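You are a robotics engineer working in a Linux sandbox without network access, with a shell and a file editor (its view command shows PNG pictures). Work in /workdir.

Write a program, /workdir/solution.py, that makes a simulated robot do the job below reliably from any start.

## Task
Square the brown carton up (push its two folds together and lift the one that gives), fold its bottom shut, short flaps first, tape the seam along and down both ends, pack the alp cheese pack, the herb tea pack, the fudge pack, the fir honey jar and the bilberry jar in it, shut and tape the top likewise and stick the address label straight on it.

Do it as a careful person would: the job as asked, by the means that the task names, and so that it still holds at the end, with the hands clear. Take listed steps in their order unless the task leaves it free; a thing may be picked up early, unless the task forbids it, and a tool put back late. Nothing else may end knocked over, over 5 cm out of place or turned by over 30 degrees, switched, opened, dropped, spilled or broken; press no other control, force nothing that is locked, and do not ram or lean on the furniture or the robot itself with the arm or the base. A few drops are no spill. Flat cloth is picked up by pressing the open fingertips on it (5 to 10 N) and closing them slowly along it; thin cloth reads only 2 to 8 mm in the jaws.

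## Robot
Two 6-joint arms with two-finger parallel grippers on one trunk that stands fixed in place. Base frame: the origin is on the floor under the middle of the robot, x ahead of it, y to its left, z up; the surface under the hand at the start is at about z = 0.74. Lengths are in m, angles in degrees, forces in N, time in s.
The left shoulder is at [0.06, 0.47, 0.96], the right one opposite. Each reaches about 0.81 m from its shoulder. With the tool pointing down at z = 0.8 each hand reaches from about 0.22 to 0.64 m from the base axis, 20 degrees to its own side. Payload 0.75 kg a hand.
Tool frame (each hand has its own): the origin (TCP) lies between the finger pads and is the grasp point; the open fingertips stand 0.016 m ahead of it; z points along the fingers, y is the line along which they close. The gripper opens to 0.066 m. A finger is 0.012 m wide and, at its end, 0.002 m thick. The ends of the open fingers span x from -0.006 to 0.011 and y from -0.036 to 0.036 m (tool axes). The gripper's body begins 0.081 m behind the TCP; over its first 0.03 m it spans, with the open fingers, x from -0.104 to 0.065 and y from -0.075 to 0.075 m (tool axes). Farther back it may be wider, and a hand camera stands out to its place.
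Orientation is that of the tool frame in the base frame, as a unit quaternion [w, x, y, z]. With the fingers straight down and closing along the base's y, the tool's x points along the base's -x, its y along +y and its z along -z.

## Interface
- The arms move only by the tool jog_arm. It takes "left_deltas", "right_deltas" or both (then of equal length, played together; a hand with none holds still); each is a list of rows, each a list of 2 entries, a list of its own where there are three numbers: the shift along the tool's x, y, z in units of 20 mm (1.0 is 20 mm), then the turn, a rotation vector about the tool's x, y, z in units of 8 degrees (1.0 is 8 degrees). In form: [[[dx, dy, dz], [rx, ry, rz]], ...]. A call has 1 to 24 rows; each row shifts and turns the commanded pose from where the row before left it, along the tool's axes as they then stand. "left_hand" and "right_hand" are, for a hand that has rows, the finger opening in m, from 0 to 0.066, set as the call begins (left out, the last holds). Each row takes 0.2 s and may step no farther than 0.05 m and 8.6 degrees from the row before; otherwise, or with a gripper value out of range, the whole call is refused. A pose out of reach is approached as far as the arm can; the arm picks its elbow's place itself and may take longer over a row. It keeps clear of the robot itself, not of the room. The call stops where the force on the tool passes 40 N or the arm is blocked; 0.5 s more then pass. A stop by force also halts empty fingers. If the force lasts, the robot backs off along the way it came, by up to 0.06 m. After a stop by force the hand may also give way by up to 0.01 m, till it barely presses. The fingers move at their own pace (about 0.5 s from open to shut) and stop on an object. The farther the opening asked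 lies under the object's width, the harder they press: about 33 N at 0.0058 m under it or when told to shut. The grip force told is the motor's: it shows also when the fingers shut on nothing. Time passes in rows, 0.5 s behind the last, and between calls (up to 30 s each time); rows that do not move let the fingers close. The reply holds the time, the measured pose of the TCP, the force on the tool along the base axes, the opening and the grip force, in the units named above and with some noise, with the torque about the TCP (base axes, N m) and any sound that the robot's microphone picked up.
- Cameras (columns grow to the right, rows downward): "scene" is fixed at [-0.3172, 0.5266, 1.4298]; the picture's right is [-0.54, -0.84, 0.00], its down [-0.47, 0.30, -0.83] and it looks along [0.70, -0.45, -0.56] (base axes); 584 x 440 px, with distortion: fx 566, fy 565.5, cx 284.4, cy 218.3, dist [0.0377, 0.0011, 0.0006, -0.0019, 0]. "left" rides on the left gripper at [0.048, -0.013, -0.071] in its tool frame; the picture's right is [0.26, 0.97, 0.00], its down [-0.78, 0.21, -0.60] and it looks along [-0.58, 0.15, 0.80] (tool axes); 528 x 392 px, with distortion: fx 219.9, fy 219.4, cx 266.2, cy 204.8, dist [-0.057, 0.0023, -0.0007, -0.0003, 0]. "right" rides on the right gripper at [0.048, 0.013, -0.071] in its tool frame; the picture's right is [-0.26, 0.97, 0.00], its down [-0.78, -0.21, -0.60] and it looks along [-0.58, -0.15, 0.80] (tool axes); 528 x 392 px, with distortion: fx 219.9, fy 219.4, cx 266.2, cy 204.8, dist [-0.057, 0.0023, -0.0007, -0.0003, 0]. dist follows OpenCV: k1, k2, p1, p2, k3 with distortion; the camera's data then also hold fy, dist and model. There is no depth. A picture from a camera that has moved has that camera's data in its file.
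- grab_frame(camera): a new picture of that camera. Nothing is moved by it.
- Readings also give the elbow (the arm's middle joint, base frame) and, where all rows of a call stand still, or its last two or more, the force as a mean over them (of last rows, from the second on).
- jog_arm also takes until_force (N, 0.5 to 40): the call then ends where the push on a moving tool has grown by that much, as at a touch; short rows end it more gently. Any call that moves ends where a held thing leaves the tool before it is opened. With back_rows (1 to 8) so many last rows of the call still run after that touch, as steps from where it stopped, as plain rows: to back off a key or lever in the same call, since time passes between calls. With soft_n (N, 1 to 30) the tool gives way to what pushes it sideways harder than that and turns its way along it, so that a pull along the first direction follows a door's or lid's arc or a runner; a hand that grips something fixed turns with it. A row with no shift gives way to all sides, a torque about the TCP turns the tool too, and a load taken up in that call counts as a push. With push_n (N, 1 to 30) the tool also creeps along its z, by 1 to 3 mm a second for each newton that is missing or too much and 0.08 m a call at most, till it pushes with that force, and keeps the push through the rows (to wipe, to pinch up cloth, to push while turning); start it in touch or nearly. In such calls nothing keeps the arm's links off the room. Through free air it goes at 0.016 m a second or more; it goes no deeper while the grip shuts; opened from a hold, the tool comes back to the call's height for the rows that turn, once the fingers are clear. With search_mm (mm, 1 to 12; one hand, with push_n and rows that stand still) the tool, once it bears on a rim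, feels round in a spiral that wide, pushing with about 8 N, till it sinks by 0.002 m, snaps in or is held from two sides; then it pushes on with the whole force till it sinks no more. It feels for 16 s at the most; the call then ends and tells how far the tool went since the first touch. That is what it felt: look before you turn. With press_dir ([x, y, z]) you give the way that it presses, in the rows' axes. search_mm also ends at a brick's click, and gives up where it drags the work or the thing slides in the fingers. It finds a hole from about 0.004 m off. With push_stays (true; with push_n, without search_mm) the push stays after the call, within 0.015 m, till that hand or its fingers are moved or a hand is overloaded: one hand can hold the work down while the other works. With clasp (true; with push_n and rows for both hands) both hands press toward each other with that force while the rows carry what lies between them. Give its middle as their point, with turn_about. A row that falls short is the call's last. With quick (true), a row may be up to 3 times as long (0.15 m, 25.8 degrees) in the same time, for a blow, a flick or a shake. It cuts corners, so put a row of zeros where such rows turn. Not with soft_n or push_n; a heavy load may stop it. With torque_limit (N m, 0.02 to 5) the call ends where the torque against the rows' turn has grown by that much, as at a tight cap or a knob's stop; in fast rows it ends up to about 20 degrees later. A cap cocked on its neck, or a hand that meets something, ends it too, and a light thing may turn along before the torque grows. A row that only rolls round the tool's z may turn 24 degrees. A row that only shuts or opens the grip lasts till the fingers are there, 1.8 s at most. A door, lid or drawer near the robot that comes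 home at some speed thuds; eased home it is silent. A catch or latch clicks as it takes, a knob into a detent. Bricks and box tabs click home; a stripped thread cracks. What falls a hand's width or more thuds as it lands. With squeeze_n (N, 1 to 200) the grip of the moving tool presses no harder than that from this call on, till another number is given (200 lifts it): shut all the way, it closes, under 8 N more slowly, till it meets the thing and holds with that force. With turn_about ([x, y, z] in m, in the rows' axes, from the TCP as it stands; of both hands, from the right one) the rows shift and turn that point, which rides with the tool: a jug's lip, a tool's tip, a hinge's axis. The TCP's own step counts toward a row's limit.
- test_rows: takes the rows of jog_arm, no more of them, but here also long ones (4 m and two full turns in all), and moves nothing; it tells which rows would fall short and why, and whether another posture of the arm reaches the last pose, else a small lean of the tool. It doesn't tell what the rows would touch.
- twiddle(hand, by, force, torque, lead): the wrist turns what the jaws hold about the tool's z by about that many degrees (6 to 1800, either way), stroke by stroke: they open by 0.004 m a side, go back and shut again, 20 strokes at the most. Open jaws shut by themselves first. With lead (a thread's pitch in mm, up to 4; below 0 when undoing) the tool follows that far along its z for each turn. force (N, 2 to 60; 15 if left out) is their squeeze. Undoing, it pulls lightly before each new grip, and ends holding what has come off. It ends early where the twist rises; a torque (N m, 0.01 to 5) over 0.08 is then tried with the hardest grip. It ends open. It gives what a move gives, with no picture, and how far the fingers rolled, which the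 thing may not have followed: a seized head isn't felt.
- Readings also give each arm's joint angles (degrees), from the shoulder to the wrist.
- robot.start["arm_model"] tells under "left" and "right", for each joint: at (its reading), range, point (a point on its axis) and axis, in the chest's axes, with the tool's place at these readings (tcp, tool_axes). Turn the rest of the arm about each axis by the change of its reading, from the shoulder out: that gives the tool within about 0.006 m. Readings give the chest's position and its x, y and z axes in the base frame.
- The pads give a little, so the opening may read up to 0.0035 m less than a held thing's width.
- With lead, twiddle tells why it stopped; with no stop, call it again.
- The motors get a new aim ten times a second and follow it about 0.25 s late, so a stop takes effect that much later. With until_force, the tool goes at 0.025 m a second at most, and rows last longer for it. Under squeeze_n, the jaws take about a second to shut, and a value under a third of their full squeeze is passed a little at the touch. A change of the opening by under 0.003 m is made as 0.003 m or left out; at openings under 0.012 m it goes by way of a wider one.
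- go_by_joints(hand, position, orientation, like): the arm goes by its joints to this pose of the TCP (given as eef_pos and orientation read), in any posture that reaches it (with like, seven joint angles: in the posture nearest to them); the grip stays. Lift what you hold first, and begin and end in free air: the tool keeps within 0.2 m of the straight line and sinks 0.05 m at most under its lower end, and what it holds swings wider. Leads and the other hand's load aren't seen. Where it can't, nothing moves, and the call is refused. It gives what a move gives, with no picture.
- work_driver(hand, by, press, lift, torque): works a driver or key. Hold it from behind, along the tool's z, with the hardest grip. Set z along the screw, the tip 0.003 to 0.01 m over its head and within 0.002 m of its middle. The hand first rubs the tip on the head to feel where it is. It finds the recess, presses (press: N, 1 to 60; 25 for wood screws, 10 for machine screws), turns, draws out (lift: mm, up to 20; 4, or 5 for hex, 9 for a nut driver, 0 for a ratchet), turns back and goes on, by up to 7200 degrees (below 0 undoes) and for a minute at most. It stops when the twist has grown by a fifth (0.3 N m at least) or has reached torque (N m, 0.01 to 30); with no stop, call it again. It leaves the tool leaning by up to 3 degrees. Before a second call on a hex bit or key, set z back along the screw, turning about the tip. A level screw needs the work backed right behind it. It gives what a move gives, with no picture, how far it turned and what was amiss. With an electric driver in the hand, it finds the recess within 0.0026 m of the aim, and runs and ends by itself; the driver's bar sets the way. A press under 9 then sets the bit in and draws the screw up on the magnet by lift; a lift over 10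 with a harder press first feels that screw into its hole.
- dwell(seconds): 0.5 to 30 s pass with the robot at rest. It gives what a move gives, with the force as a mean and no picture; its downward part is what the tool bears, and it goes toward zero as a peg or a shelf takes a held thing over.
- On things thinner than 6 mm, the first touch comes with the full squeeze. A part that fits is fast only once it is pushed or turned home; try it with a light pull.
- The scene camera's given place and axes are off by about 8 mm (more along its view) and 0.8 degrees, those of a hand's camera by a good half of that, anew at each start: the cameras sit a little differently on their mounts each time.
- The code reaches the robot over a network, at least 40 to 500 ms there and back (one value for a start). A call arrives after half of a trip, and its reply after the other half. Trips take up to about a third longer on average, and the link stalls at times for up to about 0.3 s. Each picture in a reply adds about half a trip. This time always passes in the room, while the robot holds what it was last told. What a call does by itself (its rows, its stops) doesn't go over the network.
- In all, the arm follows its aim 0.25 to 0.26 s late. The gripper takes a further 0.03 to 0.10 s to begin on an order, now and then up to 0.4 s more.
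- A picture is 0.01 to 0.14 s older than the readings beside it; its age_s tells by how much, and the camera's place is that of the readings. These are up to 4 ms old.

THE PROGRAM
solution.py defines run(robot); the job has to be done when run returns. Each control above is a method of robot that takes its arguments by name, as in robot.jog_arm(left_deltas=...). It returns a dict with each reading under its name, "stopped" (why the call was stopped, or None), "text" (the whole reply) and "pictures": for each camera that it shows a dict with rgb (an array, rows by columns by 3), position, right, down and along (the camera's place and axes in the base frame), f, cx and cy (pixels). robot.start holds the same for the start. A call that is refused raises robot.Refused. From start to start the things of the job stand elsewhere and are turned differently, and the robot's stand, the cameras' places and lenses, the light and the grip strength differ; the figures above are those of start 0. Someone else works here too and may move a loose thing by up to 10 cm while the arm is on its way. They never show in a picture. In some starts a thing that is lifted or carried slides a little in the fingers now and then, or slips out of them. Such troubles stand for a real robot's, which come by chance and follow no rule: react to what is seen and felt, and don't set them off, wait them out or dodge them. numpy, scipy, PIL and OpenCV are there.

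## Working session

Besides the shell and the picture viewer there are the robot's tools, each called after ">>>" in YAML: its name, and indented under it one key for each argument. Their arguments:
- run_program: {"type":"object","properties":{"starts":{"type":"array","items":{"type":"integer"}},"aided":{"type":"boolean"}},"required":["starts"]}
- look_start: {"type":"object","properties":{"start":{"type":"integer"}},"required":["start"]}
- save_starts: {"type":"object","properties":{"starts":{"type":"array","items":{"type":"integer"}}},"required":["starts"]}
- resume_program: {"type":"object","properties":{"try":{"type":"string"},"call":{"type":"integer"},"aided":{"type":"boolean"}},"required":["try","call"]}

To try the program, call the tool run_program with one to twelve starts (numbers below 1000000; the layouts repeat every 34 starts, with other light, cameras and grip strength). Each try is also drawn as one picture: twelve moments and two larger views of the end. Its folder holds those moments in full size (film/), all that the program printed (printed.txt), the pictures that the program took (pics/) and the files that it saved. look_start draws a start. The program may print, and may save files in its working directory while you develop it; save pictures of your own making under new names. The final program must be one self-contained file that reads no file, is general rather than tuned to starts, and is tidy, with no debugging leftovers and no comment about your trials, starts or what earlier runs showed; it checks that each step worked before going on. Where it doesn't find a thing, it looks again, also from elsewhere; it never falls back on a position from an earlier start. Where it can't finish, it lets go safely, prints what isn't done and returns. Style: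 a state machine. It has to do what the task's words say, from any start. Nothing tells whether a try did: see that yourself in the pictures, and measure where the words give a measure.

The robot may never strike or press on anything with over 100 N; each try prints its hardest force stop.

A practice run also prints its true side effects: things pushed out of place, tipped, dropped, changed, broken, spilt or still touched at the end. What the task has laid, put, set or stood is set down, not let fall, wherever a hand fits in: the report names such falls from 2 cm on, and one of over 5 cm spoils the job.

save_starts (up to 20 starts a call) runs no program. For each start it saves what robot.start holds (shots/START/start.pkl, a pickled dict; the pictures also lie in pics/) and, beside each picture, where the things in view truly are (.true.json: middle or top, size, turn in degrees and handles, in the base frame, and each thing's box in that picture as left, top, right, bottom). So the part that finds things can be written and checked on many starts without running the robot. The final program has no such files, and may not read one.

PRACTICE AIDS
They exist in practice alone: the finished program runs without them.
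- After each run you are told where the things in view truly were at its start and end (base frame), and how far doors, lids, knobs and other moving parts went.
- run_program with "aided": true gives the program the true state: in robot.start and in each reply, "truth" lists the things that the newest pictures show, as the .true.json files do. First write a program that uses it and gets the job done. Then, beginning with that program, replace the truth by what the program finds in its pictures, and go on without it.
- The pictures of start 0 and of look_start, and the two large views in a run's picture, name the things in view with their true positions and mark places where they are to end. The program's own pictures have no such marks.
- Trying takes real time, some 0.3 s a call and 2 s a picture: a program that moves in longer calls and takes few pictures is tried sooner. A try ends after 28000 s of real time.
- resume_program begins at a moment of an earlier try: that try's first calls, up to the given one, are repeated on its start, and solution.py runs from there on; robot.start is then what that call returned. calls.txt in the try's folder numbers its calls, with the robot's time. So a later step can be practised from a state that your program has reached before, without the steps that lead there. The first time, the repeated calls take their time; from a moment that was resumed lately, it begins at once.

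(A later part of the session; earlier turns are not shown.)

View /workdir/runs/118_start20/film.png

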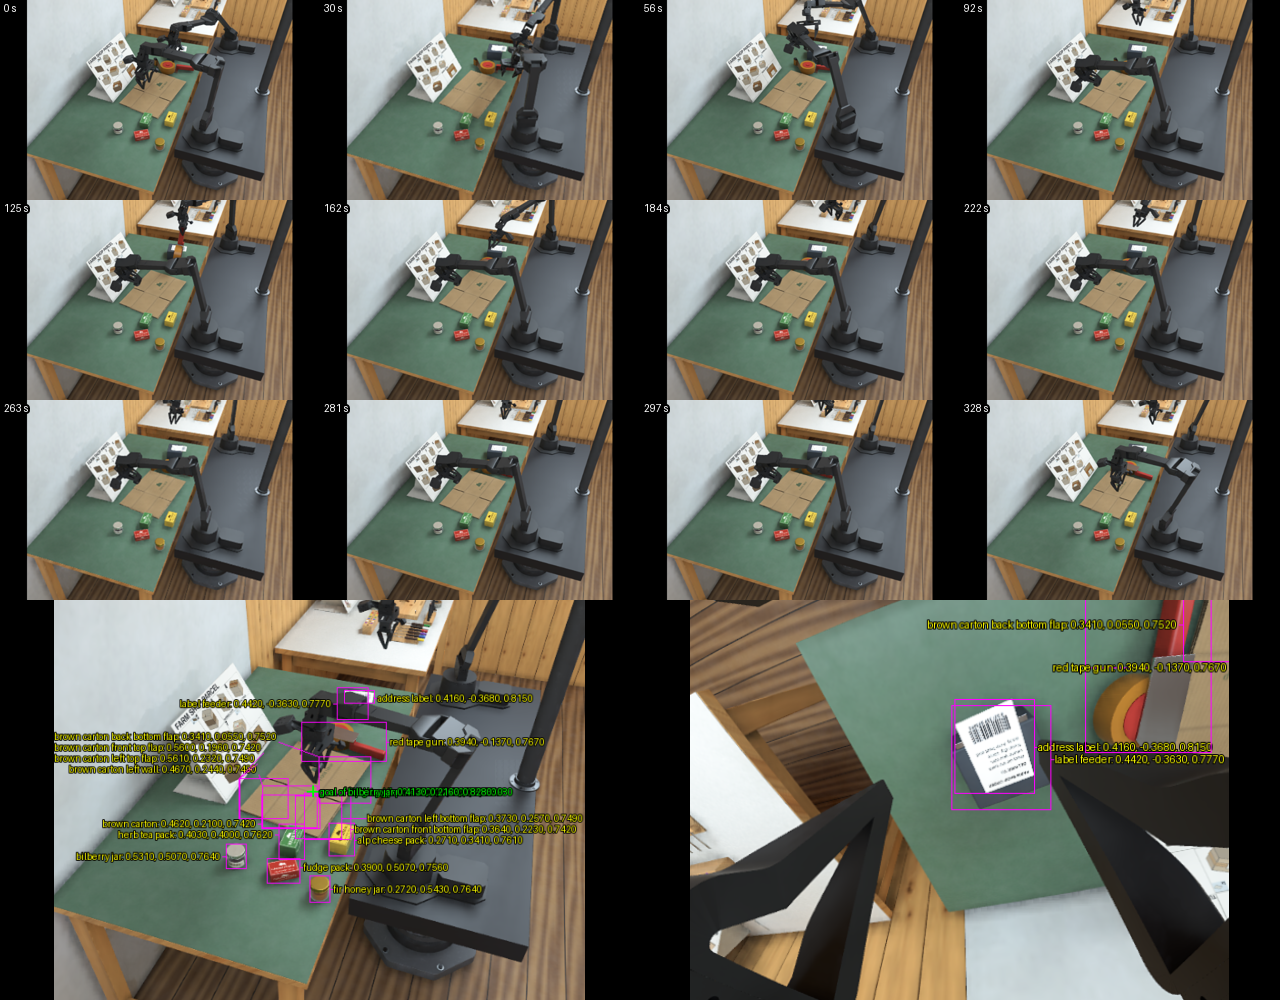

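```bash
cd /workdir && ls runs/118_start20/pics | tr '\n' ' ' | cut -c1-1500; echo; ls runs/118_start26/pics | tr '\n' ' '| cut -c1-1500; echo; ls runs/118_start6/pics | tr '\n' ' '| cut -c1-1500; echo; ls runs/118_start6; cat tmp/tl.py; sed -n 1,121p src/dev.py | cut -c1-170
```

```text
000_left.json 000_left.png 000_right.json 000_right.png 000_scene.json 000_scene.png 006_left.json 006_left.png 007_right.json 007_right.png 010_left.json 010_left.png 011_right.json 011_right.png 012_scene.json 012_scene.png 015_left.json 015_left.png 016_right.json 016_right.png 018_left.json 018_left.png 019_right.json 019_right.png 022_left.json 022_left.png 023_right.json 023_right.png 025_scene.json 025_scene.png 027_left.json 027_left.png 028_right.json 028_right.png 031_left.json 031_left.png 032_right.json 032_right.png 037_left.json 037_left.png 038_right.json 038_right.png 039_scene.json 039_scene.png 041_left.json 041_left.png 042_right.json 042_right.png 045_left.json 045_left.png 046_right.json 046_right.png 049_left.json 049_left.png 050_right.json 050_right.png 051_scene.json 051_scene.png 054_right.json 054_right.png 055_scene.json 055_scene.png 057_right.json 057_right.png 058_scene.json 058_scene.png 062_right.json 062_right.png 063_scene.json 063_scene.png 067_left.json 067_left.png 068_right.json 068_right.png 069_scene.json 069_scene.png 075_scene.json 075_scene.png 076_right.json 076_right.png 081_scene.json 081_scene.png 082_right.json 082_right.png 087_scene.json 087_scene.png 088_right.json 088_right.png 092_right.json 092_right.png 093_scene.json 093_scene.png 095_right.json 095_right.png 096_scene.json 096_scene.png 098_right.json 098_right.png 099_scene.json 099_scene.png 101_right.json 101_right.png 102_scene.json 102_scene.png 104_right.json 104

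000_left.json 000_left.png 000_right.json 000_right.png 000_scene.json 000_scene.png 005_left.json 005_left.png 006_right.json 006_right.png 008_left.json 008_left.png 009_right.json 009_right.png 010_scene.json 010_scene.png 012_left.json 012_left.png 013_right.json 013_right.png 016_left.json 016_left.png 017_right.json 017_right.png 020_left.json 020_left.png 021_right.json 021_right.png 022_scene.json 022_scene.png 024_left.json 024_left.png 025_right.json 025_right.png 028_left.json 028_left.png 029_right.json 029_right.png 033_left.json 033_left.png 034_right.json 034_right.png 035_scene.json 035_scene.png 037_left.json 037_left.png 038_right.json 038_right.png 041_left.json 041_left.png 042_right.json 042_right.png 044_left.json 044_left.png 045_right.json 045_right.png 046_scene.json 046_scene.png 049_right.json 049_right.png 050_scene.json 050_scene.png 052_right.json 052_right.png 053_scene.json 053_scene.png 055_right.json 055_right.png 056_scene.json 056_scene.png 060_left.json 060_left.png 061_right.json 061_right.png 062_scene.json 062_scene.png 071_scene.json 071_scene.png 072_right.json 072_right.png 077_scene.json 077_scene.png 078_right.json 078_right.png 083_scene.json 083_scene.png 084_right.json 084_right.png 088_right.json 088_right.png 089_scene.json 089_scene.png 091_right.json 091_right.png 092_scene.json 092_scene.png 094_right.json 094_right.png 095_scene.json 095_scene.png 097_right.json 097_right.png 098_scene.json 098_scene.png 100_right.json 100

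000_left.json 000_left.png 000_right.json 000_right.png 000_scene.json 000_scene.png 005_left.json 005_left.png 006_right.json 006_right.png 008_left.json 008_left.png 009_right.json 009_right.png 010_scene.json 010_scene.png 012_left.json 012_left.png 013_right.json 013_right.png 016_left.json 016_left.png 017_right.json 017_right.png 020_left.json 020_left.png 021_right.json 021_right.png 022_scene.json 022_scene.png 024_left.json 024_left.png 025_right.json 025_right.png 028_left.json 028_left.png 029_right.json 029_right.png 033_left.json 033_left.png 034_right.json 034_right.png 035_scene.json 035_scene.png 037_left.json 037_left.png 038_right.json 038_right.png 041_left.json 041_left.png 042_right.json 042_right.png 044_left.json 044_left.png 045_right.json 045_right.png 046_scene.json 046_scene.png 049_right.json 049_right.png 050_scene.json 050_scene.png 052_right.json 052_right.png 053_scene.json 053_scene.png 055_right.json 055_right.png 056_scene.json 056_scene.png 060_left.json 060_left.png 061_right.json 061_right.png 062_scene.json 062_scene.png 068_scene.json 068_scene.png 069_right.json 069_right.png 074_scene.json 074_scene.png 075_right.json 075_right.png 081_scene.json 081_scene.png 082_right.json 082_right.png 086_right.json 086_right.png 087_scene.json 087_scene.png 089_right.json 089_right.png 090_scene.json 090_scene.png 092_right.json 092_right.png 093_scene.json 093_scene.png 095_right.json 095_right.png 096_scene.json 096_scene.png 098_right.json 098

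calls.txt
extra.pkl
film
film.png
log.pkl
pics
printed.txt
shots.pkl
snap_0.pkl
snap_39.pkl
solution.py
import sys,cv2,numpy as np,glob
run=sys.argv[1]; cols=int(sys.argv[2]); sc=float(sys.argv[3]); ims=[]
for n in sys.argv[4:]:
    f=glob.glob(f'/workdir/runs/{run}/pics/{int(n):03d}_*.png')[0]
    im=cv2.resize(cv2.imread(f),(int(528*sc),int(392*sc)),interpolation=cv2.INTER_AREA); cv2.putText(im,n,(4,16),0,0.55,(0,255,255),2); ims.append(im)
ims+=[ims[0]*0]*(-len(ims)%cols)
cv2.imwrite('/workdir/tmp/m.png',np.vstack([np.hstack(ims[i:i+cols]) for i in range(0,len(ims),cols)]))

# ================================================================ development wrapper
import pickle, time, traceback, io, os
np.set_printoptions(precision=3, suppress=True, linewidth=200)
class Tap:
    def __init__(s, robot):
        s.robot, s.start, s.Refused, s.n, s.truth, s.shots, s.last, s.fresh = robot, robot.start, robot.Refused, 0, {}, [], robot.start, []
        s.keep(robot.start)
    def keep(s, r):
        if 'truth' in r: s.fresh = r['truth']
        for t in r.get('truth') or []: s.truth[t['name']] = dict(t, n=s.n)
        if 'left_eef_pos' in r: s.last = r
    def __getattr__(s, name):
        f = getattr(s.robot, name)
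        def call(**k):
            r = f(**k); s.n += 1; s.keep(r)
            if 'left_eef_pos' in r: LOG.append(dict(n=s.n, t=r['time'], truth=r.get('truth'), stopped=r['stopped'], heard=r.get('heard'), text=' '.join(f'{x}: {r[x]}' for
            if name == 'jog_arm' and LOG[-1]['text']: print('      REACH', s.n, LOG[-1]['text'][:300])
            if name == 'grab_frame':
                b = BODY[0]
                s.shots.append(dict(n=s.n, cam=k['camera'], truth=r.get('truth'), read=[a.read.copy() for a in b.arms], gap=[b.opening(a) for a in b.arms], load=[a.load f
            return r
        return call
class Dump(pickle.Pickler):
    def persistent_id(s, o):
        if isinstance(o, Tap): return 'tap'
        if isinstance(o, type) and globals().get(o.__name__) is o and o.__module__ == Tap.__module__: return o.__name__
class Load(pickle.Unpickler):
    def persistent_load(s, name): return TAP[0] if name == 'tap' else globals()[name]
TAP, BODY, LOG, VERBOSE = [], [], [], False
_init = Body.__init__
def _body(s, robot): BODY[:] = [s]; _init(s, robot)
Body.__init__ = _body
def run(robot):
    TAP[:] = [Tap(robot)]; t0 = time.time()
    try: main(TAP[0])
    except Exception as e: print('EXC', repr(e)[:300], [(f.name, f.lineno) for f in traceback.extract_tb(e.__traceback__)][2:])
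    pickle.dump(TAP[0].shots, open('shots.pkl', 'wb')); pickle.dump(LOG, open('log.pkl', 'wb')); print(f'calls {TAP[0].n} real {time.time()-t0:.0f}s cpu {time.process_tim

def say(*a): print(f'[{TAP[0].n} {BODY[0].reply["time"]:.0f}s]',' '.join(' '.join(map(str,a)).split()).replace('[ ','[').replace('. ',' ').replace('.]',']'))
def wall(): return ([t['now'] for t in TAP[0].fresh if t['name'] in('brown carton left wall','brown carton right wall')]+[None])[0]
def true_box():
    T={t['name'][13:]:t for t in TAP[0].fresh or [] if t['name'].startswith('brown carton')}
    V={'back bottom flap':(-.056,0,.08675),'front bottom flap':(-.056,0,-.08675),'back top flap':(.056,0,.08675),'front top flap':(.056,0,-.08675),
       'left bottom flap':(-.052,.12175,0),'right bottom flap':(-.052,-.12175,0),'left top flap':(.052,.12175,0),'right top flap':(.052,-.12175,0)}
    a=[(V[k],T[k]['pivot']) for k in V if k in T]
    if len(a)<3: return 'unseen'
    m=np.array([x[0] for x in a]); w=np.array([x[1] for x in a]); R=Rotation.align_vectors(w-w.mean(0),m-m.mean(0))[0].as_matrix(); c=w.mean(0)-R@m.mean(0)
    ax=[t['axis'] for k,t in T.items() if k[:4] in('back','fron') and 'flap' in k]
    return f"{c} az {wrap(azimuth(vec(*ax[0]))-90,180)+90 if ax else 0:.0f} up {R[2,0]:.2f} "+' '.join(f"{k[0]}{k.split()[1][0].upper()}{t['now']:.0f}" for k,t in sorted(
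_found=Carton.found
def found(s,views,*a):
    c,r=_found(s,views,*a); say('  box',c.frame[:3,3],f'az {wrap(azimuth(c.frame[:3,0])-90,180)+90:.0f} sh {c.shear:.0f}',c.upper.round(),f'sup {r.support:.2f}','| true',
    FITS.append(dict(n=TAP[0].n,k=len(views),frame=c.frame,shear=c.shear,upper=c.upper.copy(),lower=c.lower,before=(s.frame,s.shear,s.upper.copy()),args=a)); return c,r
Carton.found=found; FITS=[]
_find=Thing.find
def find(s,views,*a,**k):
    ok=_find(s,views,*a,**k); t=TAP[0].truth.get(s.name if 'gun' not in s.name else 'red tape gun')
    if len(views)<10 or not ok: say('  thing',s.name,ok and s.place,t and (t['centre'],t.get('yaw')))
    return ok
Thing.find=find
def drive(robot,resume=None,until='done',state=None,fix=None):
    if resume:
        robot.n=resume[1]; job=Load(open(f'/workdir/runs/{resume[0]}/snap_{resume[1]}.pkl','rb')).load(); BODY[:]=[job.body]
        for a in job.arms:
            for k,v in Arm(a.name).__dict__.items(): a.__dict__.setdefault(k,v)
        if not hasattr(job,'fields'):
            st=pickle.load(open(f"/workdir/shots/{int(resume[0].split('start')[1])%34}/start.pkl",'rb')); b=Body.__new__(Body); b.left,b.right=b.arms=Arm('left'),Arm('rig
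            job.fields={a:View(Camera(a.name,c),st['pictures'][a.name],[c],[OPEN]) for a,c in zip(job.arms,b.arms)}
        if state: job.state=state
        if fix: fix(job)
    else: job=Job(robot)
    for v in job.fields.values(): v.rgb=v.brightness=v.roughness=None
    try:
        while job.state not in(until,'done'):
            Dump(open(f'snap_{robot.n}.pkl','wb')).dump(job); say(job.state); job.step()
        Dump(open(f'snap_{robot.n}.pkl','wb')).dump(job); say('end')
    finally:
        pickle.dump(dict(fits=FITS,offsets=[a.offsets for a in job.arms],cams=[(c.correction,c.table_colour) for c in job.cameras.values()]),open('extra.pkl','wb'))
    return job
def true_carton(job):
    T={t['name'][13:]:t for t in TAP[0].fresh or [] if t['name'].startswith('brown carton')}
    V={'back bottom flap':(-.056,0,.08675),'front bottom flap':(-.056,0,-.08675),'back top flap':(.056,0,.08675),'front top flap':(.056,0,-.08675),
       'left bottom flap':(-.052,.12175,0),'right bottom flap':(-.052,-.12175,0),'left top flap':(.052,.12175,0),'right top flap':(.052,-.12175,0)}
    P={'':(0,0,-.08675),'back wall':(0,0,.08675),'left wall':(0,.12175,0),'right wall':(0,-.12175,0)}
    a=[(V[k],T[k]['pivot']) for k in V if k in T]+[(P[k],T[k]['centre']) for k in P if k in T]
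    if len(a)<3: return None
    m=np.array([x[0] for x in a]); w=np.array([x[1] for x in a]); R=Rotation.align_vectors(w-w.mean(0),m-m.mean(0))[0].as_matrix(); c=w.mean(0)-R@m.mean(0)
    x=R[:,1]*np.sign(R[:,1]@job.carton.frame[:3,0]); z=R[:,0]*np.sign(R[:,0]@job.carton.frame[:3,2])
    return pose(c,np.column_stack([x,np.cross(z,x),z]))
def true_gun_frame(job):
    t=[t for t in TAP[0].fresh or [] if t['name']=='red tape gun']
    if not t: return None
    t=t[0]; c=vec(*t['centre']); v=c-vec(*t['handles'][0]); y=-job.right.where[:3,1]
    R=Rotation.align_vectors([unit(v),y],[unit(vec(0.094,0.0163,0)),Y],weights=[10,1])[0].as_matrix()
    return pose(c-R@vec(-0.141,0.051,0.029),R)
def true_gun(job):
    G,C=true_gun_frame(job),true_carton(job)
    if G is None or C is None: return 'unseen'
    b=within(job.carton.frame,carry(job.right.where@job.held,ROLLER))-TOP*Z
    fl=[round(t['now']) for t in TAP[0].fresh if 'flap' in t['name'] and t['name'][13:17] in('back','fron') and ('top' if job.upright else 'bottom') in t['name']]
    return f"true {((within(C,carry(G,ROLLER))-TOP*Z)*1000).round()} own {(b*1000).round()} box {(C[:3,3]*1000).round()} {azimuth(C[:3,0]):.0f} {min(fl+[99])} F {(job.bod
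def mark(job): Dump(open(f'snap_{TAP[0].n}.pkl','wb')).dump(job); say('mark')
def true_thing(job, thing):
    t=[t for t in (job.snap('left','right','scene') and 0 or TAP[0].truth.values()) if t['name']==thing.name and t['n']>TAP[0].n-3]; C=true_carton(job)
    if not t or C is None: return 'unseen'
    return f"{(within(C,vec(*t[0]['centre']))*1000).round()} yaw {wrap(t[0].get('yaw',0)-azimuth(C[:3,0]),180):.0f} box {(C[:3,3]*1000).round()} {azimuth(C[:3,0]):.0f} { 
def true_label(job):
    t=[t for t in TAP[0].fresh or [] if t['name']=='address label']; C=true_carton(job)
    if C is None: C=job.carton.frame
    if not t: return 'unseen'
    return f"{((within(C,vec(*t[0]['centre']))-TOP*Z)*1000).round()} yaw {wrap(t[0].get('yaw',0)+90-azimuth(C[:3,0]),180):.0f} tilt {t[0].get('tilt')} {t[0].get('foot_top
def hover(job, thing, above):
    job.travel({job.left: above}, {job.left: OPEN}); c=replace(thing)
    ok=_find(c, job.snap('left'), job.cells_round(thing, 0.02), job.hiders(thing), 0.95)
    return f"{ok} {((c.place-thing.place)*(1000,1000,1)).round(1)}"
def true_hang(job):
    job.snap('scene','right'); t=TAP[0].truth.get('red tape gun'); r=job.right
    if not t or t['n']<TAP[0].n-1: return 'unseen'
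    c=vec(*t['centre']); v=c-vec(*t['handles'][0]); h=vec(*r.where[:2,0],0); h=unit(h)
    return f"tilt {np.degrees(np.arctan2(v@h,-v[2])):.0f} handle {(within(r.where,vec(*t['handles'][0]))*1000).round()} up {r.where[2,3]-TABLE-0.03:.3f} F {job.body.force
```

```bash
cd /workdir && grep -n "def spot" -A32 src/p2_eye.py; grep -n "def look" -A42 src/p4_cell.py | sed -n 1,75p; grep -n "def free_cells" -A12 src/p4_cell.py
```

```text
318:def spot(views, colour, outline, shape, yaws, border, region=EVERYWHERE, share=1.0):
319-    """Where a shape's footprint best covers a colour with none of it around: x, y, yaw and a score up to 1.
320-
321-    share is how many of the views have to show that colour, since glare may wash it out in others.
322-    """
323-    corners = shape[:, None, 0] + vec((0, 0), (1, 0), (1, 1), (0, 1)) @ shape[:, 1:]
324-    size = int((np.linalg.norm(corners[..., :2], axis=-1).max() + border) / CELL) + 1
325-    cells = cv2.dilate(np.uint8(region), np.ones((2 * size + 1,) * 2)) > 0
326-    tinted, solid = (plan_view(views, name, TABLE + shape[:, 0, 2].max(), cells) for name in (colour, outline))
327-    like = np.minimum(cv2.dilate(tinted, np.ones((5, 5))) / share, solid)
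328-    best = np.zeros(4)
329-    for yaw in yaws:
330-        inside = np.zeros((2 * size + 1,) * 2, np.uint8)
331-        for face in (corners @ spin(Z, yaw).T)[..., 1::-1] / CELL + size:
332-            cv2.fillConvexPoly(inside, np.round(face).astype(np.int32), 1)
333-        around = cv2.dilate(inside, np.ones((3, 3)), iterations=int(border / CELL)) - inside
334-        kernel = (inside / inside.sum() - around / around.sum()).astype(np.float32)
335-        score = cv2.filter2D(like, -1, kernel, borderType=cv2.BORDER_CONSTANT) * region
336-        cell = np.unravel_index(score.argmax(), score.shape)
337-        if score[cell] > best[3]:
338-            best = vec(*GRID[cell][:2], yaw, score[cell])
339-    return best
340-
341-
342-def on_table(x, y, yaw):
343-    return pose((x, y, TABLE), spin(Z, yaw))
344-
122:    def look(self, point, distance, azimuths, **options):
123-        """Pictures of a point from the scene camera and from the hands given, each from one of its azimuths."""
124-        goals, other = {}, None
125-        for arm in self.arms:
126-            if arm not in azimuths:
127-                other = arm.balls(arm.aim)
128-        for arm, choices in azimuths.items():
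129-            goals[arm] = self.vantage(arm, point, distance, choices, other=other, **options)
130-            other = arm.balls(arm.joints(goals[arm])[0], OPEN)
131-        self.travel(goals, {arm: OPEN for arm in goals})
132-        return self.snap(*(arm.name for arm in goals), "scene")
133-
134:    def look_round(self, point, distance=0.33, **options):
135-        """Pictures of a point from either side. After trouble they are taken from elsewhere."""
136-        sides = vec(*((60, 80, 100, 120, 140), (110, 125, 140), (50, 65, 80, 95), (70, 90, 110, 130))[self.attempt])
137-        return self.look(point, distance + 0.012 * self.attempt,
138-                         {arm: -arm.mirror * sides for arm in self.arms if not len(arm.load)}, **options)
139-
140-    def free_cells(self, thing, blocks, margin):
141-        """Where on the table a thing may be. The tape gun's place is that of its nose, which may lie close to anything."""
142-        free = self.table.copy()
143-        for block in blocks * (thing is not self.gun):
144-            free &= block.distance(GRID + (TABLE + 0.007) * Z) > margin
145-        return free
146-
147-    def survey(self):
148-        """Looks over the whole table, learns the errors of arms and cameras, and finds everything."""
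149-        views = []
150-        for k, q in enumerate(SURVEY + (0, 1, -1, 2)[self.attempt] * vec(4, 0, 0, 0, 0, 20)):
151-            self.travel({arm: q for arm in self.arms}, {arm: OPEN for arm in self.arms})
152-            views += self.snap("left", "right", *["scene"] * (k % 3 == 1))
153-        for camera in self.cameras.values():
154-            balance(camera, views)
155-        *guess, score = spot(views, "card", "card", FLAT, range(-50, 51, 5), 0.03)
156-        result = calibrate(views, list(self.cameras.values()), guess)
157-        if score < 0.3 or result.support < 0.4:
158-            raise Trouble("the flat carton was not found")
159-        for arm in self.arms:
160-            arm.aim = arm.read + arm.offsets
161-        self.flat, (self.edge, self.table) = result.values[:3], table_top(views)
162-        leaflet = leaflet_block(views, self.flat[0] + 0.1)
163-        self.loose, doubtful = [], []
164-        for thing in self.goods[::-1] + [self.gun, self.label]:
165-            arm = self.left if thing in self.goods else self.right
166-            free = self.free_cells(thing, [leaflet] + self.blocks()[len(self.fixed):], 0.012)
167-            if not thing.find(views, free & (arm.mirror * (GRID[..., 1] - self.flat[1]) < 0), least=0.9):
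168-                if not thing.find(views, free):
169-                    raise Trouble(f"the {thing.name} was not found")
170-                doubtful.append((thing, arm))
171-            self.loose.append(thing)
172-        self.fixed = [leaflet]
173-        for thing, arm in doubtful:
174-            self.find_thing(thing, arm)
175-
176-    def find_lying(self):
--
243:    def look_at(self, centre, arm, distance, twice=False):
244-        """Pictures of a point from steeply above, and if wanted from one side as well."""
245-        toward = azimuth(arm.shoulder - centre)
246-        views = self.look(centre, distance, {arm: toward + vec(-40, 0, 40)}, elevations=(65, 80))
247-        if twice:
248-            with suppress(NoWay):
249-                views += self.look(centre, distance, {arm: toward + vec(-100, 100)})[:1]
250-        return views
251-
252-    def cells_round(self, thing, radius):
253-        """Where a thing may be, near the place at which it was last seen."""
254-        blocks = self.blocks(thing, carton=False) + (self.carton.blocks[:1] if self.carton else [])
255-        return self.free_cells(thing, blocks, 0) & near(thing.place, radius)
256-
257-    def find_thing(self, thing, arm, distance=0.22):
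258-        """Takes a close look at a thing. If it doesn't show plainly, wider ones follow, and then the hand's half of the table."""
259-        def shows(views, radius, least):
260-            return thing.find(views, self.cells_round(thing, radius), self.hiders(thing), least)
261-
140:    def free_cells(self, thing, blocks, margin):
141-        """Where on the table a thing may be. The tape gun's place is that of its nose, which may lie close to anything."""
142-        free = self.table.copy()
143-        for block in blocks * (thing is not self.gun):
144-            free &= block.distance(GRID + (TABLE + 0.007) * Z) > margin
145-        return free
146-
147-    def survey(self):
148-        """Looks over the whole table, learns the errors of arms and cameras, and finds everything."""
149-        views = []
150-        for k, q in enumerate(SURVEY + (0, 1, -1, 2)[self.attempt] * vec(4, 0, 0, 0, 0, 20)):
151-            self.travel({arm: q for arm in self.arms}, {arm: OPEN for arm in self.arms})
152-            views += self.snap("left", "right", *["scene"] * (k % 3 == 1))
```

```bash
cd /workdir && python3 - <<'EOF'
import cv2,numpy as np,glob
rows=[('118_start20',[82,88,92]),('118_start26',[78,84,88]),('118_start6',[75,82,86])]
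out=[]
for r,ns in rows:
    ims=[]
    for n in ns:
        f=glob.glob(f'runs/{r}/pics/{n:03d}_*.png')[0]; im=cv2.resize(cv2.imread(f),(396,294),interpolation=cv2.INTER_AREA); cv2.putText(im,f'{r} {n}',(4,16),0,0.5,(0,255,255),2); ims.append(im)
    out.append(np.hstack(ims))
cv2.imwrite('tmp/m.png',np.vstack(out))
EOF
for s in 20 26 6; do sed -n '/FLIPPED/,/While/p' runs/118_start$s/printed.txt | cut -c1-170 | head -14; grep -n "" runs/118_start$s/calls.txt | sed -n '70,84p' | tr '\n' ';' | cut -c1-600; echo; done
```

```text
[73 155s] FLIPPED [0.415, -0.196, 0.767]
[73 155s] FETCH
[76 157s] overturned False 0.23 0.0 [0.702 -0.176 17.91 ]
[79 162s] thing tape gun False ([0.414, -0.194, 0.767], 6.0)
[82 166s] thing tape gun False ([0.413, -0.193, 0.767], 6.0)
[85 170s] thing tape gun False ([0.413, -0.19, 0.767], 6.0)
[97 193s] thing tape gun False ([0.409, -0.183, 0.767], 5.0)
While trying to take up the tape gun: the tape gun was not found.
70:70 150.1 s grab_frame;71:71 150.7 s grab_frame;72:72 152.8 s jog_arm;73:73 154.6 s jog_arm;74:74 157.3 s jog_arm;75:75 157.7 s grab_frame;76:76 158.3 s grab_frame;77:77 161.5 s jog_arm;78:78 161.9 s grab_frame;79:79 162.5 s grab_frame;80:80 165.6 s jog_arm;81:81 166.0 s grab_frame;82:82 166.6 s grab_frame;83:83 170.1 s jog_arm;84:84 170.5 s grab_frame;

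[73 127s] FLIPPED [0.463, -0.403, 0.768]
[73 127s] FETCH
[79 136s] overturned False 0.21 0.0 [0.656 -0.366 4.195]
[82 142s] thing tape gun False ([0.461, -0.4, 0.767], -6.0)
[88 151s] thing tape gun False ([0.461, -0.395, 0.767], -6.0)
[95 170s] thing tape gun False ([0.459, -0.39, 0.767], -7.0)
[108 193s] thing tape gun False ([0.458, -0.38, 0.767], -8.0)
While trying to take up the tape gun: the tape gun was not found.
70:70 123.8 s grab_frame;71:71 124.0 s grab_frame;72:72 125.8 s jog_arm;73:73 127.4 s jog_arm;74:74 129.9 s jog_arm;75:75 130.1 s grab_frame;76:76 130.3 s grab_frame;77:77 135.8 s jog_arm;78:78 136.0 s grab_frame;79:79 136.2 s grab_frame;80:80 142.1 s jog_arm;81:81 142.2 s grab_frame;82:82 142.4 s grab_frame;83:83 144.8 s jog_arm;84:84 144.9 s grab_frame;

[71 129s] FLIPPED [0.467, -0.374, 0.767]
[71 129s] FETCH
[77 138s] overturned False 0.16 0.0 [0.742 -0.489 -8.853]
[80 144s] thing tape gun False ([0.467, -0.368, 0.768], -9.0)
[86 153s] thing tape gun False ([0.465, -0.367, 0.767], -9.0)
[89 161s] thing tape gun False ([0.465, -0.364, 0.767], -9.0)
[101 180s] thing tape gun False ([0.464, -0.357, 0.767], -10.0)
While trying to take up the tape gun: the tape gun was not found.
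70:70 127.3 s jog_arm;71:71 128.9 s jog_arm;72:72 131.4 s jog_arm;73:73 131.6 s grab_frame;74:74 131.8 s grab_frame;75:75 137.5 s jog_arm;76:76 137.6 s grab_frame;77:77 137.9 s grab_frame;78:78 144.2 s jog_arm;79:79 144.4 s grab_frame;80:80 144.6 s grab_frame;81:81 147.2 s jog_arm;82:82 147.4 s grab_frame;83:83 147.6 s grab_frame;84:84 153.2 s jog_arm;
```

View /workdir/tmp/m.png

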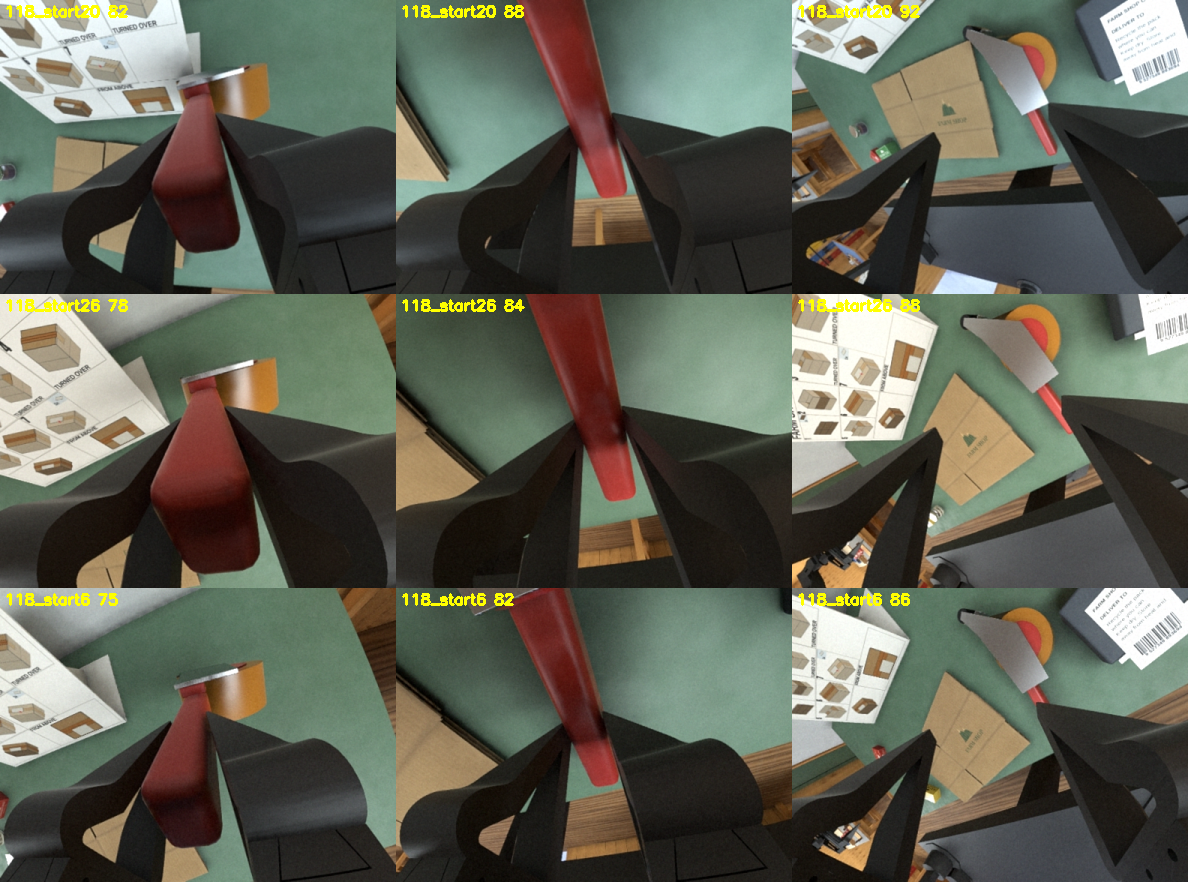

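```bash
cd /workdir && cut -c1-260 tools/off.py; grep -n "class View" -A62 src/p2_eye.py | cut -c1-150; grep -n "def hiders" -A8 src/p4_cell.py; grep -n "def snap" -A16 src/p4_cell.py
```

```text
"""offline access to a run's pictures"""
import sys,glob,json,pickle,time,os
exec(''.join(open(f).read() for f in sorted(glob.glob('/workdir/src/p[0-9]_*.py'))))
np.set_printoptions(precision=3,suppress=True,linewidth=220)
def rawpic(f):
    d=json.load(open(f[:-4]+'.json')); d['rgb']=cv2.imread(f)[...,::-1].copy(); return d
class Rig:
    def __init__(s,run):
        s.dir=f'/workdir/runs/{run}'; s.shots=pickle.load(open(s.dir+'/shots.pkl','rb'))
        files=sorted((f for f in glob.glob(s.dir+'/pics/*.png') if not os.path.basename(f).startswith('000_')),key=lambda f:int(os.path.basename(f).split('_')[0]))
        s.files=files[len(files)-len(s.shots):]
        s.arms=[Arm('left'),Arm('right')]; s.cams=[Camera('left',s.arms[0]),Camera('right',s.arms[1]),Camera('scene')]
        s.truth={t['name']:t for e in s.shots for t in e['truth'] or []}
    def view(s,k):
        e=s.shots[k]
        for a,q,l in zip(s.arms,e['read'],e['load']): a.read=q; a.load=l
        v=View([c for c in s.cams if c.name==e['cam']][0],rawpic(s.files[k]),s.arms,e['gap']); v.truth={t['name']:t for t in e['truth'] or []}; v.n=e['n']; return v
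def flat_true(T):
    c=T['brown carton']; a=c['yaw']+90; return np.r_[(vec(*c['centre'])-0.085*heading(a+90))[:2],a]
def draw(v,shapes,colour=None,col=(255,0,255)):
    im=v.rgb[...,::-1].copy()
    if colour: im=(im*(0.35+0.65*v.likeness(colour)[...,None])).astype(np.uint8)
    im[(v.open==0)&(np.indices(v.open.shape).sum(0)%4==0)]=(160,60,0)
    for sh in shapes:
        f,p,w=rim_marks(sh,0.006); loc=placed(np.linalg.inv(v.frame()),sh); P=np.einsum('nk,nkj->nj',p,loc[f]); u=v.pixels(P)
        ok=(P[:,2]>0.02)&(first_hit(loc,v.rays(u))>P[:,2]-0.006)
        for x,y in u[ok]:
            if 0<=x<im.shape[1]-1 and 0<=y<im.shape[0]-1: cv2.circle(im,(int(round(x*8)),int(round(y*8))),7,col,-1,cv2.LINE_AA,3)
    return im
def sheet(ims,cols,scale=0.6,name='/workdir/tmp/m.png'):
    w,h=int(528*scale),int(392*scale); ims=[cv2.resize(i,(w,h),interpolation=cv2.INTER_AREA) for i in ims]; ims+=[ims[0]*0]*(-len(ims)%cols)
    cv2.imwrite(name,np.vstack([np.hstack(ims[i:i+cols]) for i in range(0,len(ims),cols)]))
def survey(st):
    cal=pickle.load(open('/workdir/tmp/cal.pkl','rb'))[st]; r=Rig(f'044_start{st}')
    for a,o in zip(r.arms,cal[0]): a.offsets=o
    for c,(k,t) in zip(r.cams,cal[1]): c.correction,c.table_colour=k,t
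    r.V=[r.view(k) for k in range(len(r.shots))]; r.flat=cal[2]; r.fix=on_table(*cal[2])@np.linalg.inv(on_table(*flat_true(r.truth))); return r
def crop(v,shapes,centre,size=0.2,out=380,colour=None):
    loc=within(v.frame(),centre); u=v.pixels(loc); k=out/(2*size*v.focus[0]/np.linalg.norm(loc)); M=np.array([[k,0,out/2-k*u[0]],[0,k,out/2-k*u[1]]])
    im=v.rgb[...,::-1]
    if colour: im=(im*(0.35+0.65*v.likeness(colour)[...,None])).astype(np.uint8)
    im=cv2.warpAffine(np.ascontiguousarray(im),M,(out,out),flags=cv2.INTER_CUBIC)
    for sh in shapes:
        f,p,w=rim_marks(sh,size/35); L=placed(np.linalg.inv(v.frame()),sh); P=np.einsum('nk,nkj->nj',p,L[f]); q=v.pixels(P)
        ok=(P[:,2]>0.02)&(first_hit(L,v.rays(q))>P[:,2]-0.004)
        for x,y in np.clip(q[ok]*k+M[:,2],-99,9999): cv2.circle(im,(int(x*8),int(y*8)),7,(255,255,0),-1,cv2.LINE_AA,3)
    return im
def tiles(ims,cols,name='/workdir/tmp/m.png'):
    ims=list(ims)+[ims[0]*0]*(-len(ims)%cols); cv2.imwrite(name,np.vstack([np.hstack(ims[i:i+cols]) for i in range(0,len(ims),cols)]))
def nearest(V,p,n):
    def cost(v):
        loc=within(v.frame(),p); return np.linalg.norm(loc)/v.focus[0]*220+9*(v.sample(v.open,v.pixels(loc)[None])[0]<.9 or loc[2]<0)+0.2*np.linalg.norm(loc[:2])/np.linalg.norm(loc)
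    return sorted(V,key=cost)[:n]
import types
def fake(st,cls):
    sys.path.insert(0,'/workdir/tools'); import layouts as LY
    L=pickle.load(open('/workdir/tmp/lay.pkl','rb'))[st]; T={**L['T'],**LY.layout(st)}; c=cls(types.SimpleNamespace(start=pickle.load(open(f'/workdir/shots/{st}/start.pkl','rb'))))
    o,_,_,a=LY.carton(T); c.flat=np.r_[o,a]; c.loose=[]; c.missing=[]
    for g in c.goods+[c.gun,c.label]:
        t=T.get(g.name if g is not c.gun else 'red tape gun')
        if not t: c.missing.append(g.name); continue
        F=on_table(*t['centre'][:2],t['yaw']+90*(g is c.label))
        if g is c.gun: F=F@pose((0.141,-0.051,0))
        g.place=np.r_[F[:2,3],wrap(azimuth(F[:3,0]))]; c.loose.append(g)
    foot=T['leaflet']['centre'][0]-0.115 if 'leaflet' in T else 0.66
    c.edge=foot-0.42; c.fixed=[Block.spanning((0,-0.36,-0.1),(0.2,0.36,0.31),pose((foot-0.01,0,TABLE),spin(Y,22)))]
    if L['leaflet'] is not None: c.edge=L['edge']; c.fixed[0].frame=L['leaflet']
    M=pickle.load(open('/workdir/tmp/lay2.pkl','rb'))[st]
    if L['leaflet'] is None:
        if 'leaflet' not in T:
            foot=max(M['leaflet'][0,3]-0.12,max(g.place[0] for g in c.goods)+0.07,c.flat[0]+0.24); c.fixed=[Block.spanning((0,-0.36,-0.1),(0.2,0.36,0.31),pose((foot-0.01,0,TABLE),spin(Y,22)))]
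        c.edge=M['edge']
    if c.gun.place is None and M['gun'] is not None: c.gun.place=M['gun']; c.loose.append(c.gun)
    if c.gun.place is None: c.gun.place=c.flat+(0.18,-0.34,0); c.gun.place[2]=0; c.loose.append(c.gun)
    c.gun_home=None
    for a in c.arms: a.aim=RESTING.copy()
    return c
class _Load(pickle.Unpickler):
    def persistent_load(s,name): return None if name=='tap' else globals()[name]
def snap(run,n): return _Load(open(f'/workdir/runs/{run}/snap_{n}.pkl','rb')).load()
def say(*a): print(' '.join(' '.join(map(str,a)).split()).replace('[ ','[').replace('. ',' ').replace('.]',']'))
def rig(run):
    r=Rig(run); ex=pickle.load(open(r.dir+'/extra.pkl','rb'))
    for a,o in zip(r.arms,ex['offsets']): a.offsets=o
    for c,(k,t) in zip(r.cams,ex['cams']): c.correction,c.table_colour=k,t
    r.fits=ex['fits']; r.upto=lambda n,k=3:[r.view(i) for i in [i for i,e in enumerate(r.shots) if e['n']<=n][-k:]]; return r
26:class View:
27-    """An undistorted picture, where it was taken from, and which parts of it the arms hide."""
28-
29-    def __init__(self, camera, picture, arms, gaps):
30-        self.camera = camera
31-        self.focus = vec(picture["f"], picture.get("fy", picture["f"]))
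32-        self.centre = vec(picture["cx"], picture["cy"])
33-        matrix = np.eye(3)
34-        matrix[[0, 1], [0, 1]], matrix[:2, 2] = self.focus, self.centre
35-        self.rgb = cv2.undistort(np.ascontiguousarray(picture["rgb"]), matrix, vec(*picture.get("dist", [0] * 5)))
36-        self.mount = pose(picture["position"], Rotation.from_matrix(
37-            np.column_stack([picture["right"], picture["down"], picture["along"]])).as_matrix())
38-        if camera.arm:
39-            self.read = camera.arm.read
40-            self.mount = np.linalg.inv(camera.arm.tool(self.read)) @ self.mount
41-        hidden = cv2.dilate((self.rgb.max(2) == 0).astype(np.uint8), np.ones((3, 3)))
42-        for arm, gap in zip(arms, gaps):
43-            self.blank_out(hidden, arm, gap)
44-        self.open = (hidden == 0).astype(np.float32)
45-        self.brightness = np.log(self.rgb.sum(2) + 30.0).astype(np.float32)
46-        self.roughness = cv2.morphologyEx(cv2.GaussianBlur(self.brightness, (0, 0), 0.8), cv2.MORPH_GRADIENT, np.ones((3, 3)))
47-        self.maps = {}
48-
49-    def blank_out(self, hidden, arm, gap):
50-        if arm is self.camera.arm:
51-            for side in (-1, 1):
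52-                outline = [(a * width, side * (gap / 2 + y), z) for z, width, thick in FINGER_OUTLINE
53-                           for a in (-1, 1) for y in (-0.003, thick)]
54-                local = within(self.mount, outline)
55-                local[:, 2] = np.maximum(local[:, 2], 0.004)
56-                cv2.fillConvexPoly(hidden, cv2.convexHull(self.pixels(local).astype(np.int32)), 1)
57-            return
58-        centres, radii = arm.balls(arm.read + arm.offsets, gap, NO_LOAD)
59-        for point, radius in zip(within(self.frame(), centres[0]), radii + 0.012):
60-            if point[2] > 0.03:
61-                size = self.focus[0] * radius * np.linalg.norm(point) / point[2] ** 2
62-                cv2.circle(hidden, self.pixels(point).astype(int).tolist(), int(min(size, 300)), 1, -1)
63-
64-    def frame(self, offsets=None, correction=None):
65-        camera = self.camera
66-        placed = self.mount @ nudge(camera.correction if correction is None else correction)
67-        if camera.arm:
68-            return camera.arm.tool(self.read + (camera.arm.offsets if offsets is None else offsets)) @ placed
69-        return placed
70-
71-    def pixels(self, local):
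72-        return local[..., :2] / np.maximum(local[..., 2:], 1e-3) * self.focus + self.centre
73-
74-    def rays(self, pixels):
75-        return np.column_stack([(pixels - self.centre) / self.focus, np.ones(len(pixels))])
76-
77-    @staticmethod
78-    def sample(image, pixels):
79-        return map_coordinates(image, [pixels[..., 1], pixels[..., 0]], order=1)
80-
81-    def tones(self):
82-        logs = np.log(cv2.GaussianBlur(self.rgb.astype(np.float32), (0, 0), 0.7) + 4)
83-        red, green, blue = np.moveaxis(logs, 2, 0)
84-        return np.dstack([red - green, blue - green, green]) - self.camera.table_colour.astype(np.float32)
85-
86-    def likeness(self, colour):
87-        """How well each pixel fits a named colour, from 0 to 1."""
88-        if colour == "anything" and colour not in self.maps:
41:    def hiders(self, sought=None):
42-        """What may stand between a camera and a thing, or else the carton."""
43-        shapes = [placed(thing.frame, cuboid(thing.low, thing.high) if thing is self.label else thing.shape)
44-                  for thing in self.loose if thing is not sought]
45-        if self.held is not None and sought is not self.gun:
46-            shapes.append(placed(self.right.where @ self.held, GUN))
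47-        if sought and self.carton:
48-            shapes.append(self.carton.shape)
49-        return np.concatenate(shapes) if shapes else ()
54:    def snap(self, *names):
55-        gaps = [self.body.opening(arm) for arm in self.arms]
56-        return [View(self.cameras[name], self.robot.grab_frame(camera=name)["pictures"][name], self.arms, gaps)
57-                for name in names]
58-
59-    def rate(self, arm, ways, blocks, gap=None, touching=True, other=None):
60-        """For ways (lists of tool poses): a cost that grows as reach or room run short, and their joint angles."""
61-        ways = np.asarray(ways)
62-        q, margins = arm.joints(ways.reshape(-1, 4, 4))
63-        q, margins = q.reshape(len(ways), -1, 6), margins.reshape(len(ways), -1).min(1)
64-        swing = np.abs(np.diff(q, axis=1, prepend=q[:, :1])).max((1, 2))
65-        fine = (margins > 0) & (swing < 60)
66-        room = np.full(len(ways), -1.0)
67-        if fine.any():
68-            room[fine] = arm.clearance(q[fine].reshape(-1, 6), blocks, other, gap, touching).reshape(fine.sum(), -1).min(1)
69-        costs = np.maximum(1 - margins / 12, 0) ** 2 + 2 * np.maximum(1 - room / 0.016, 0) ** 2
70-        for posture in arm.shunned:
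```

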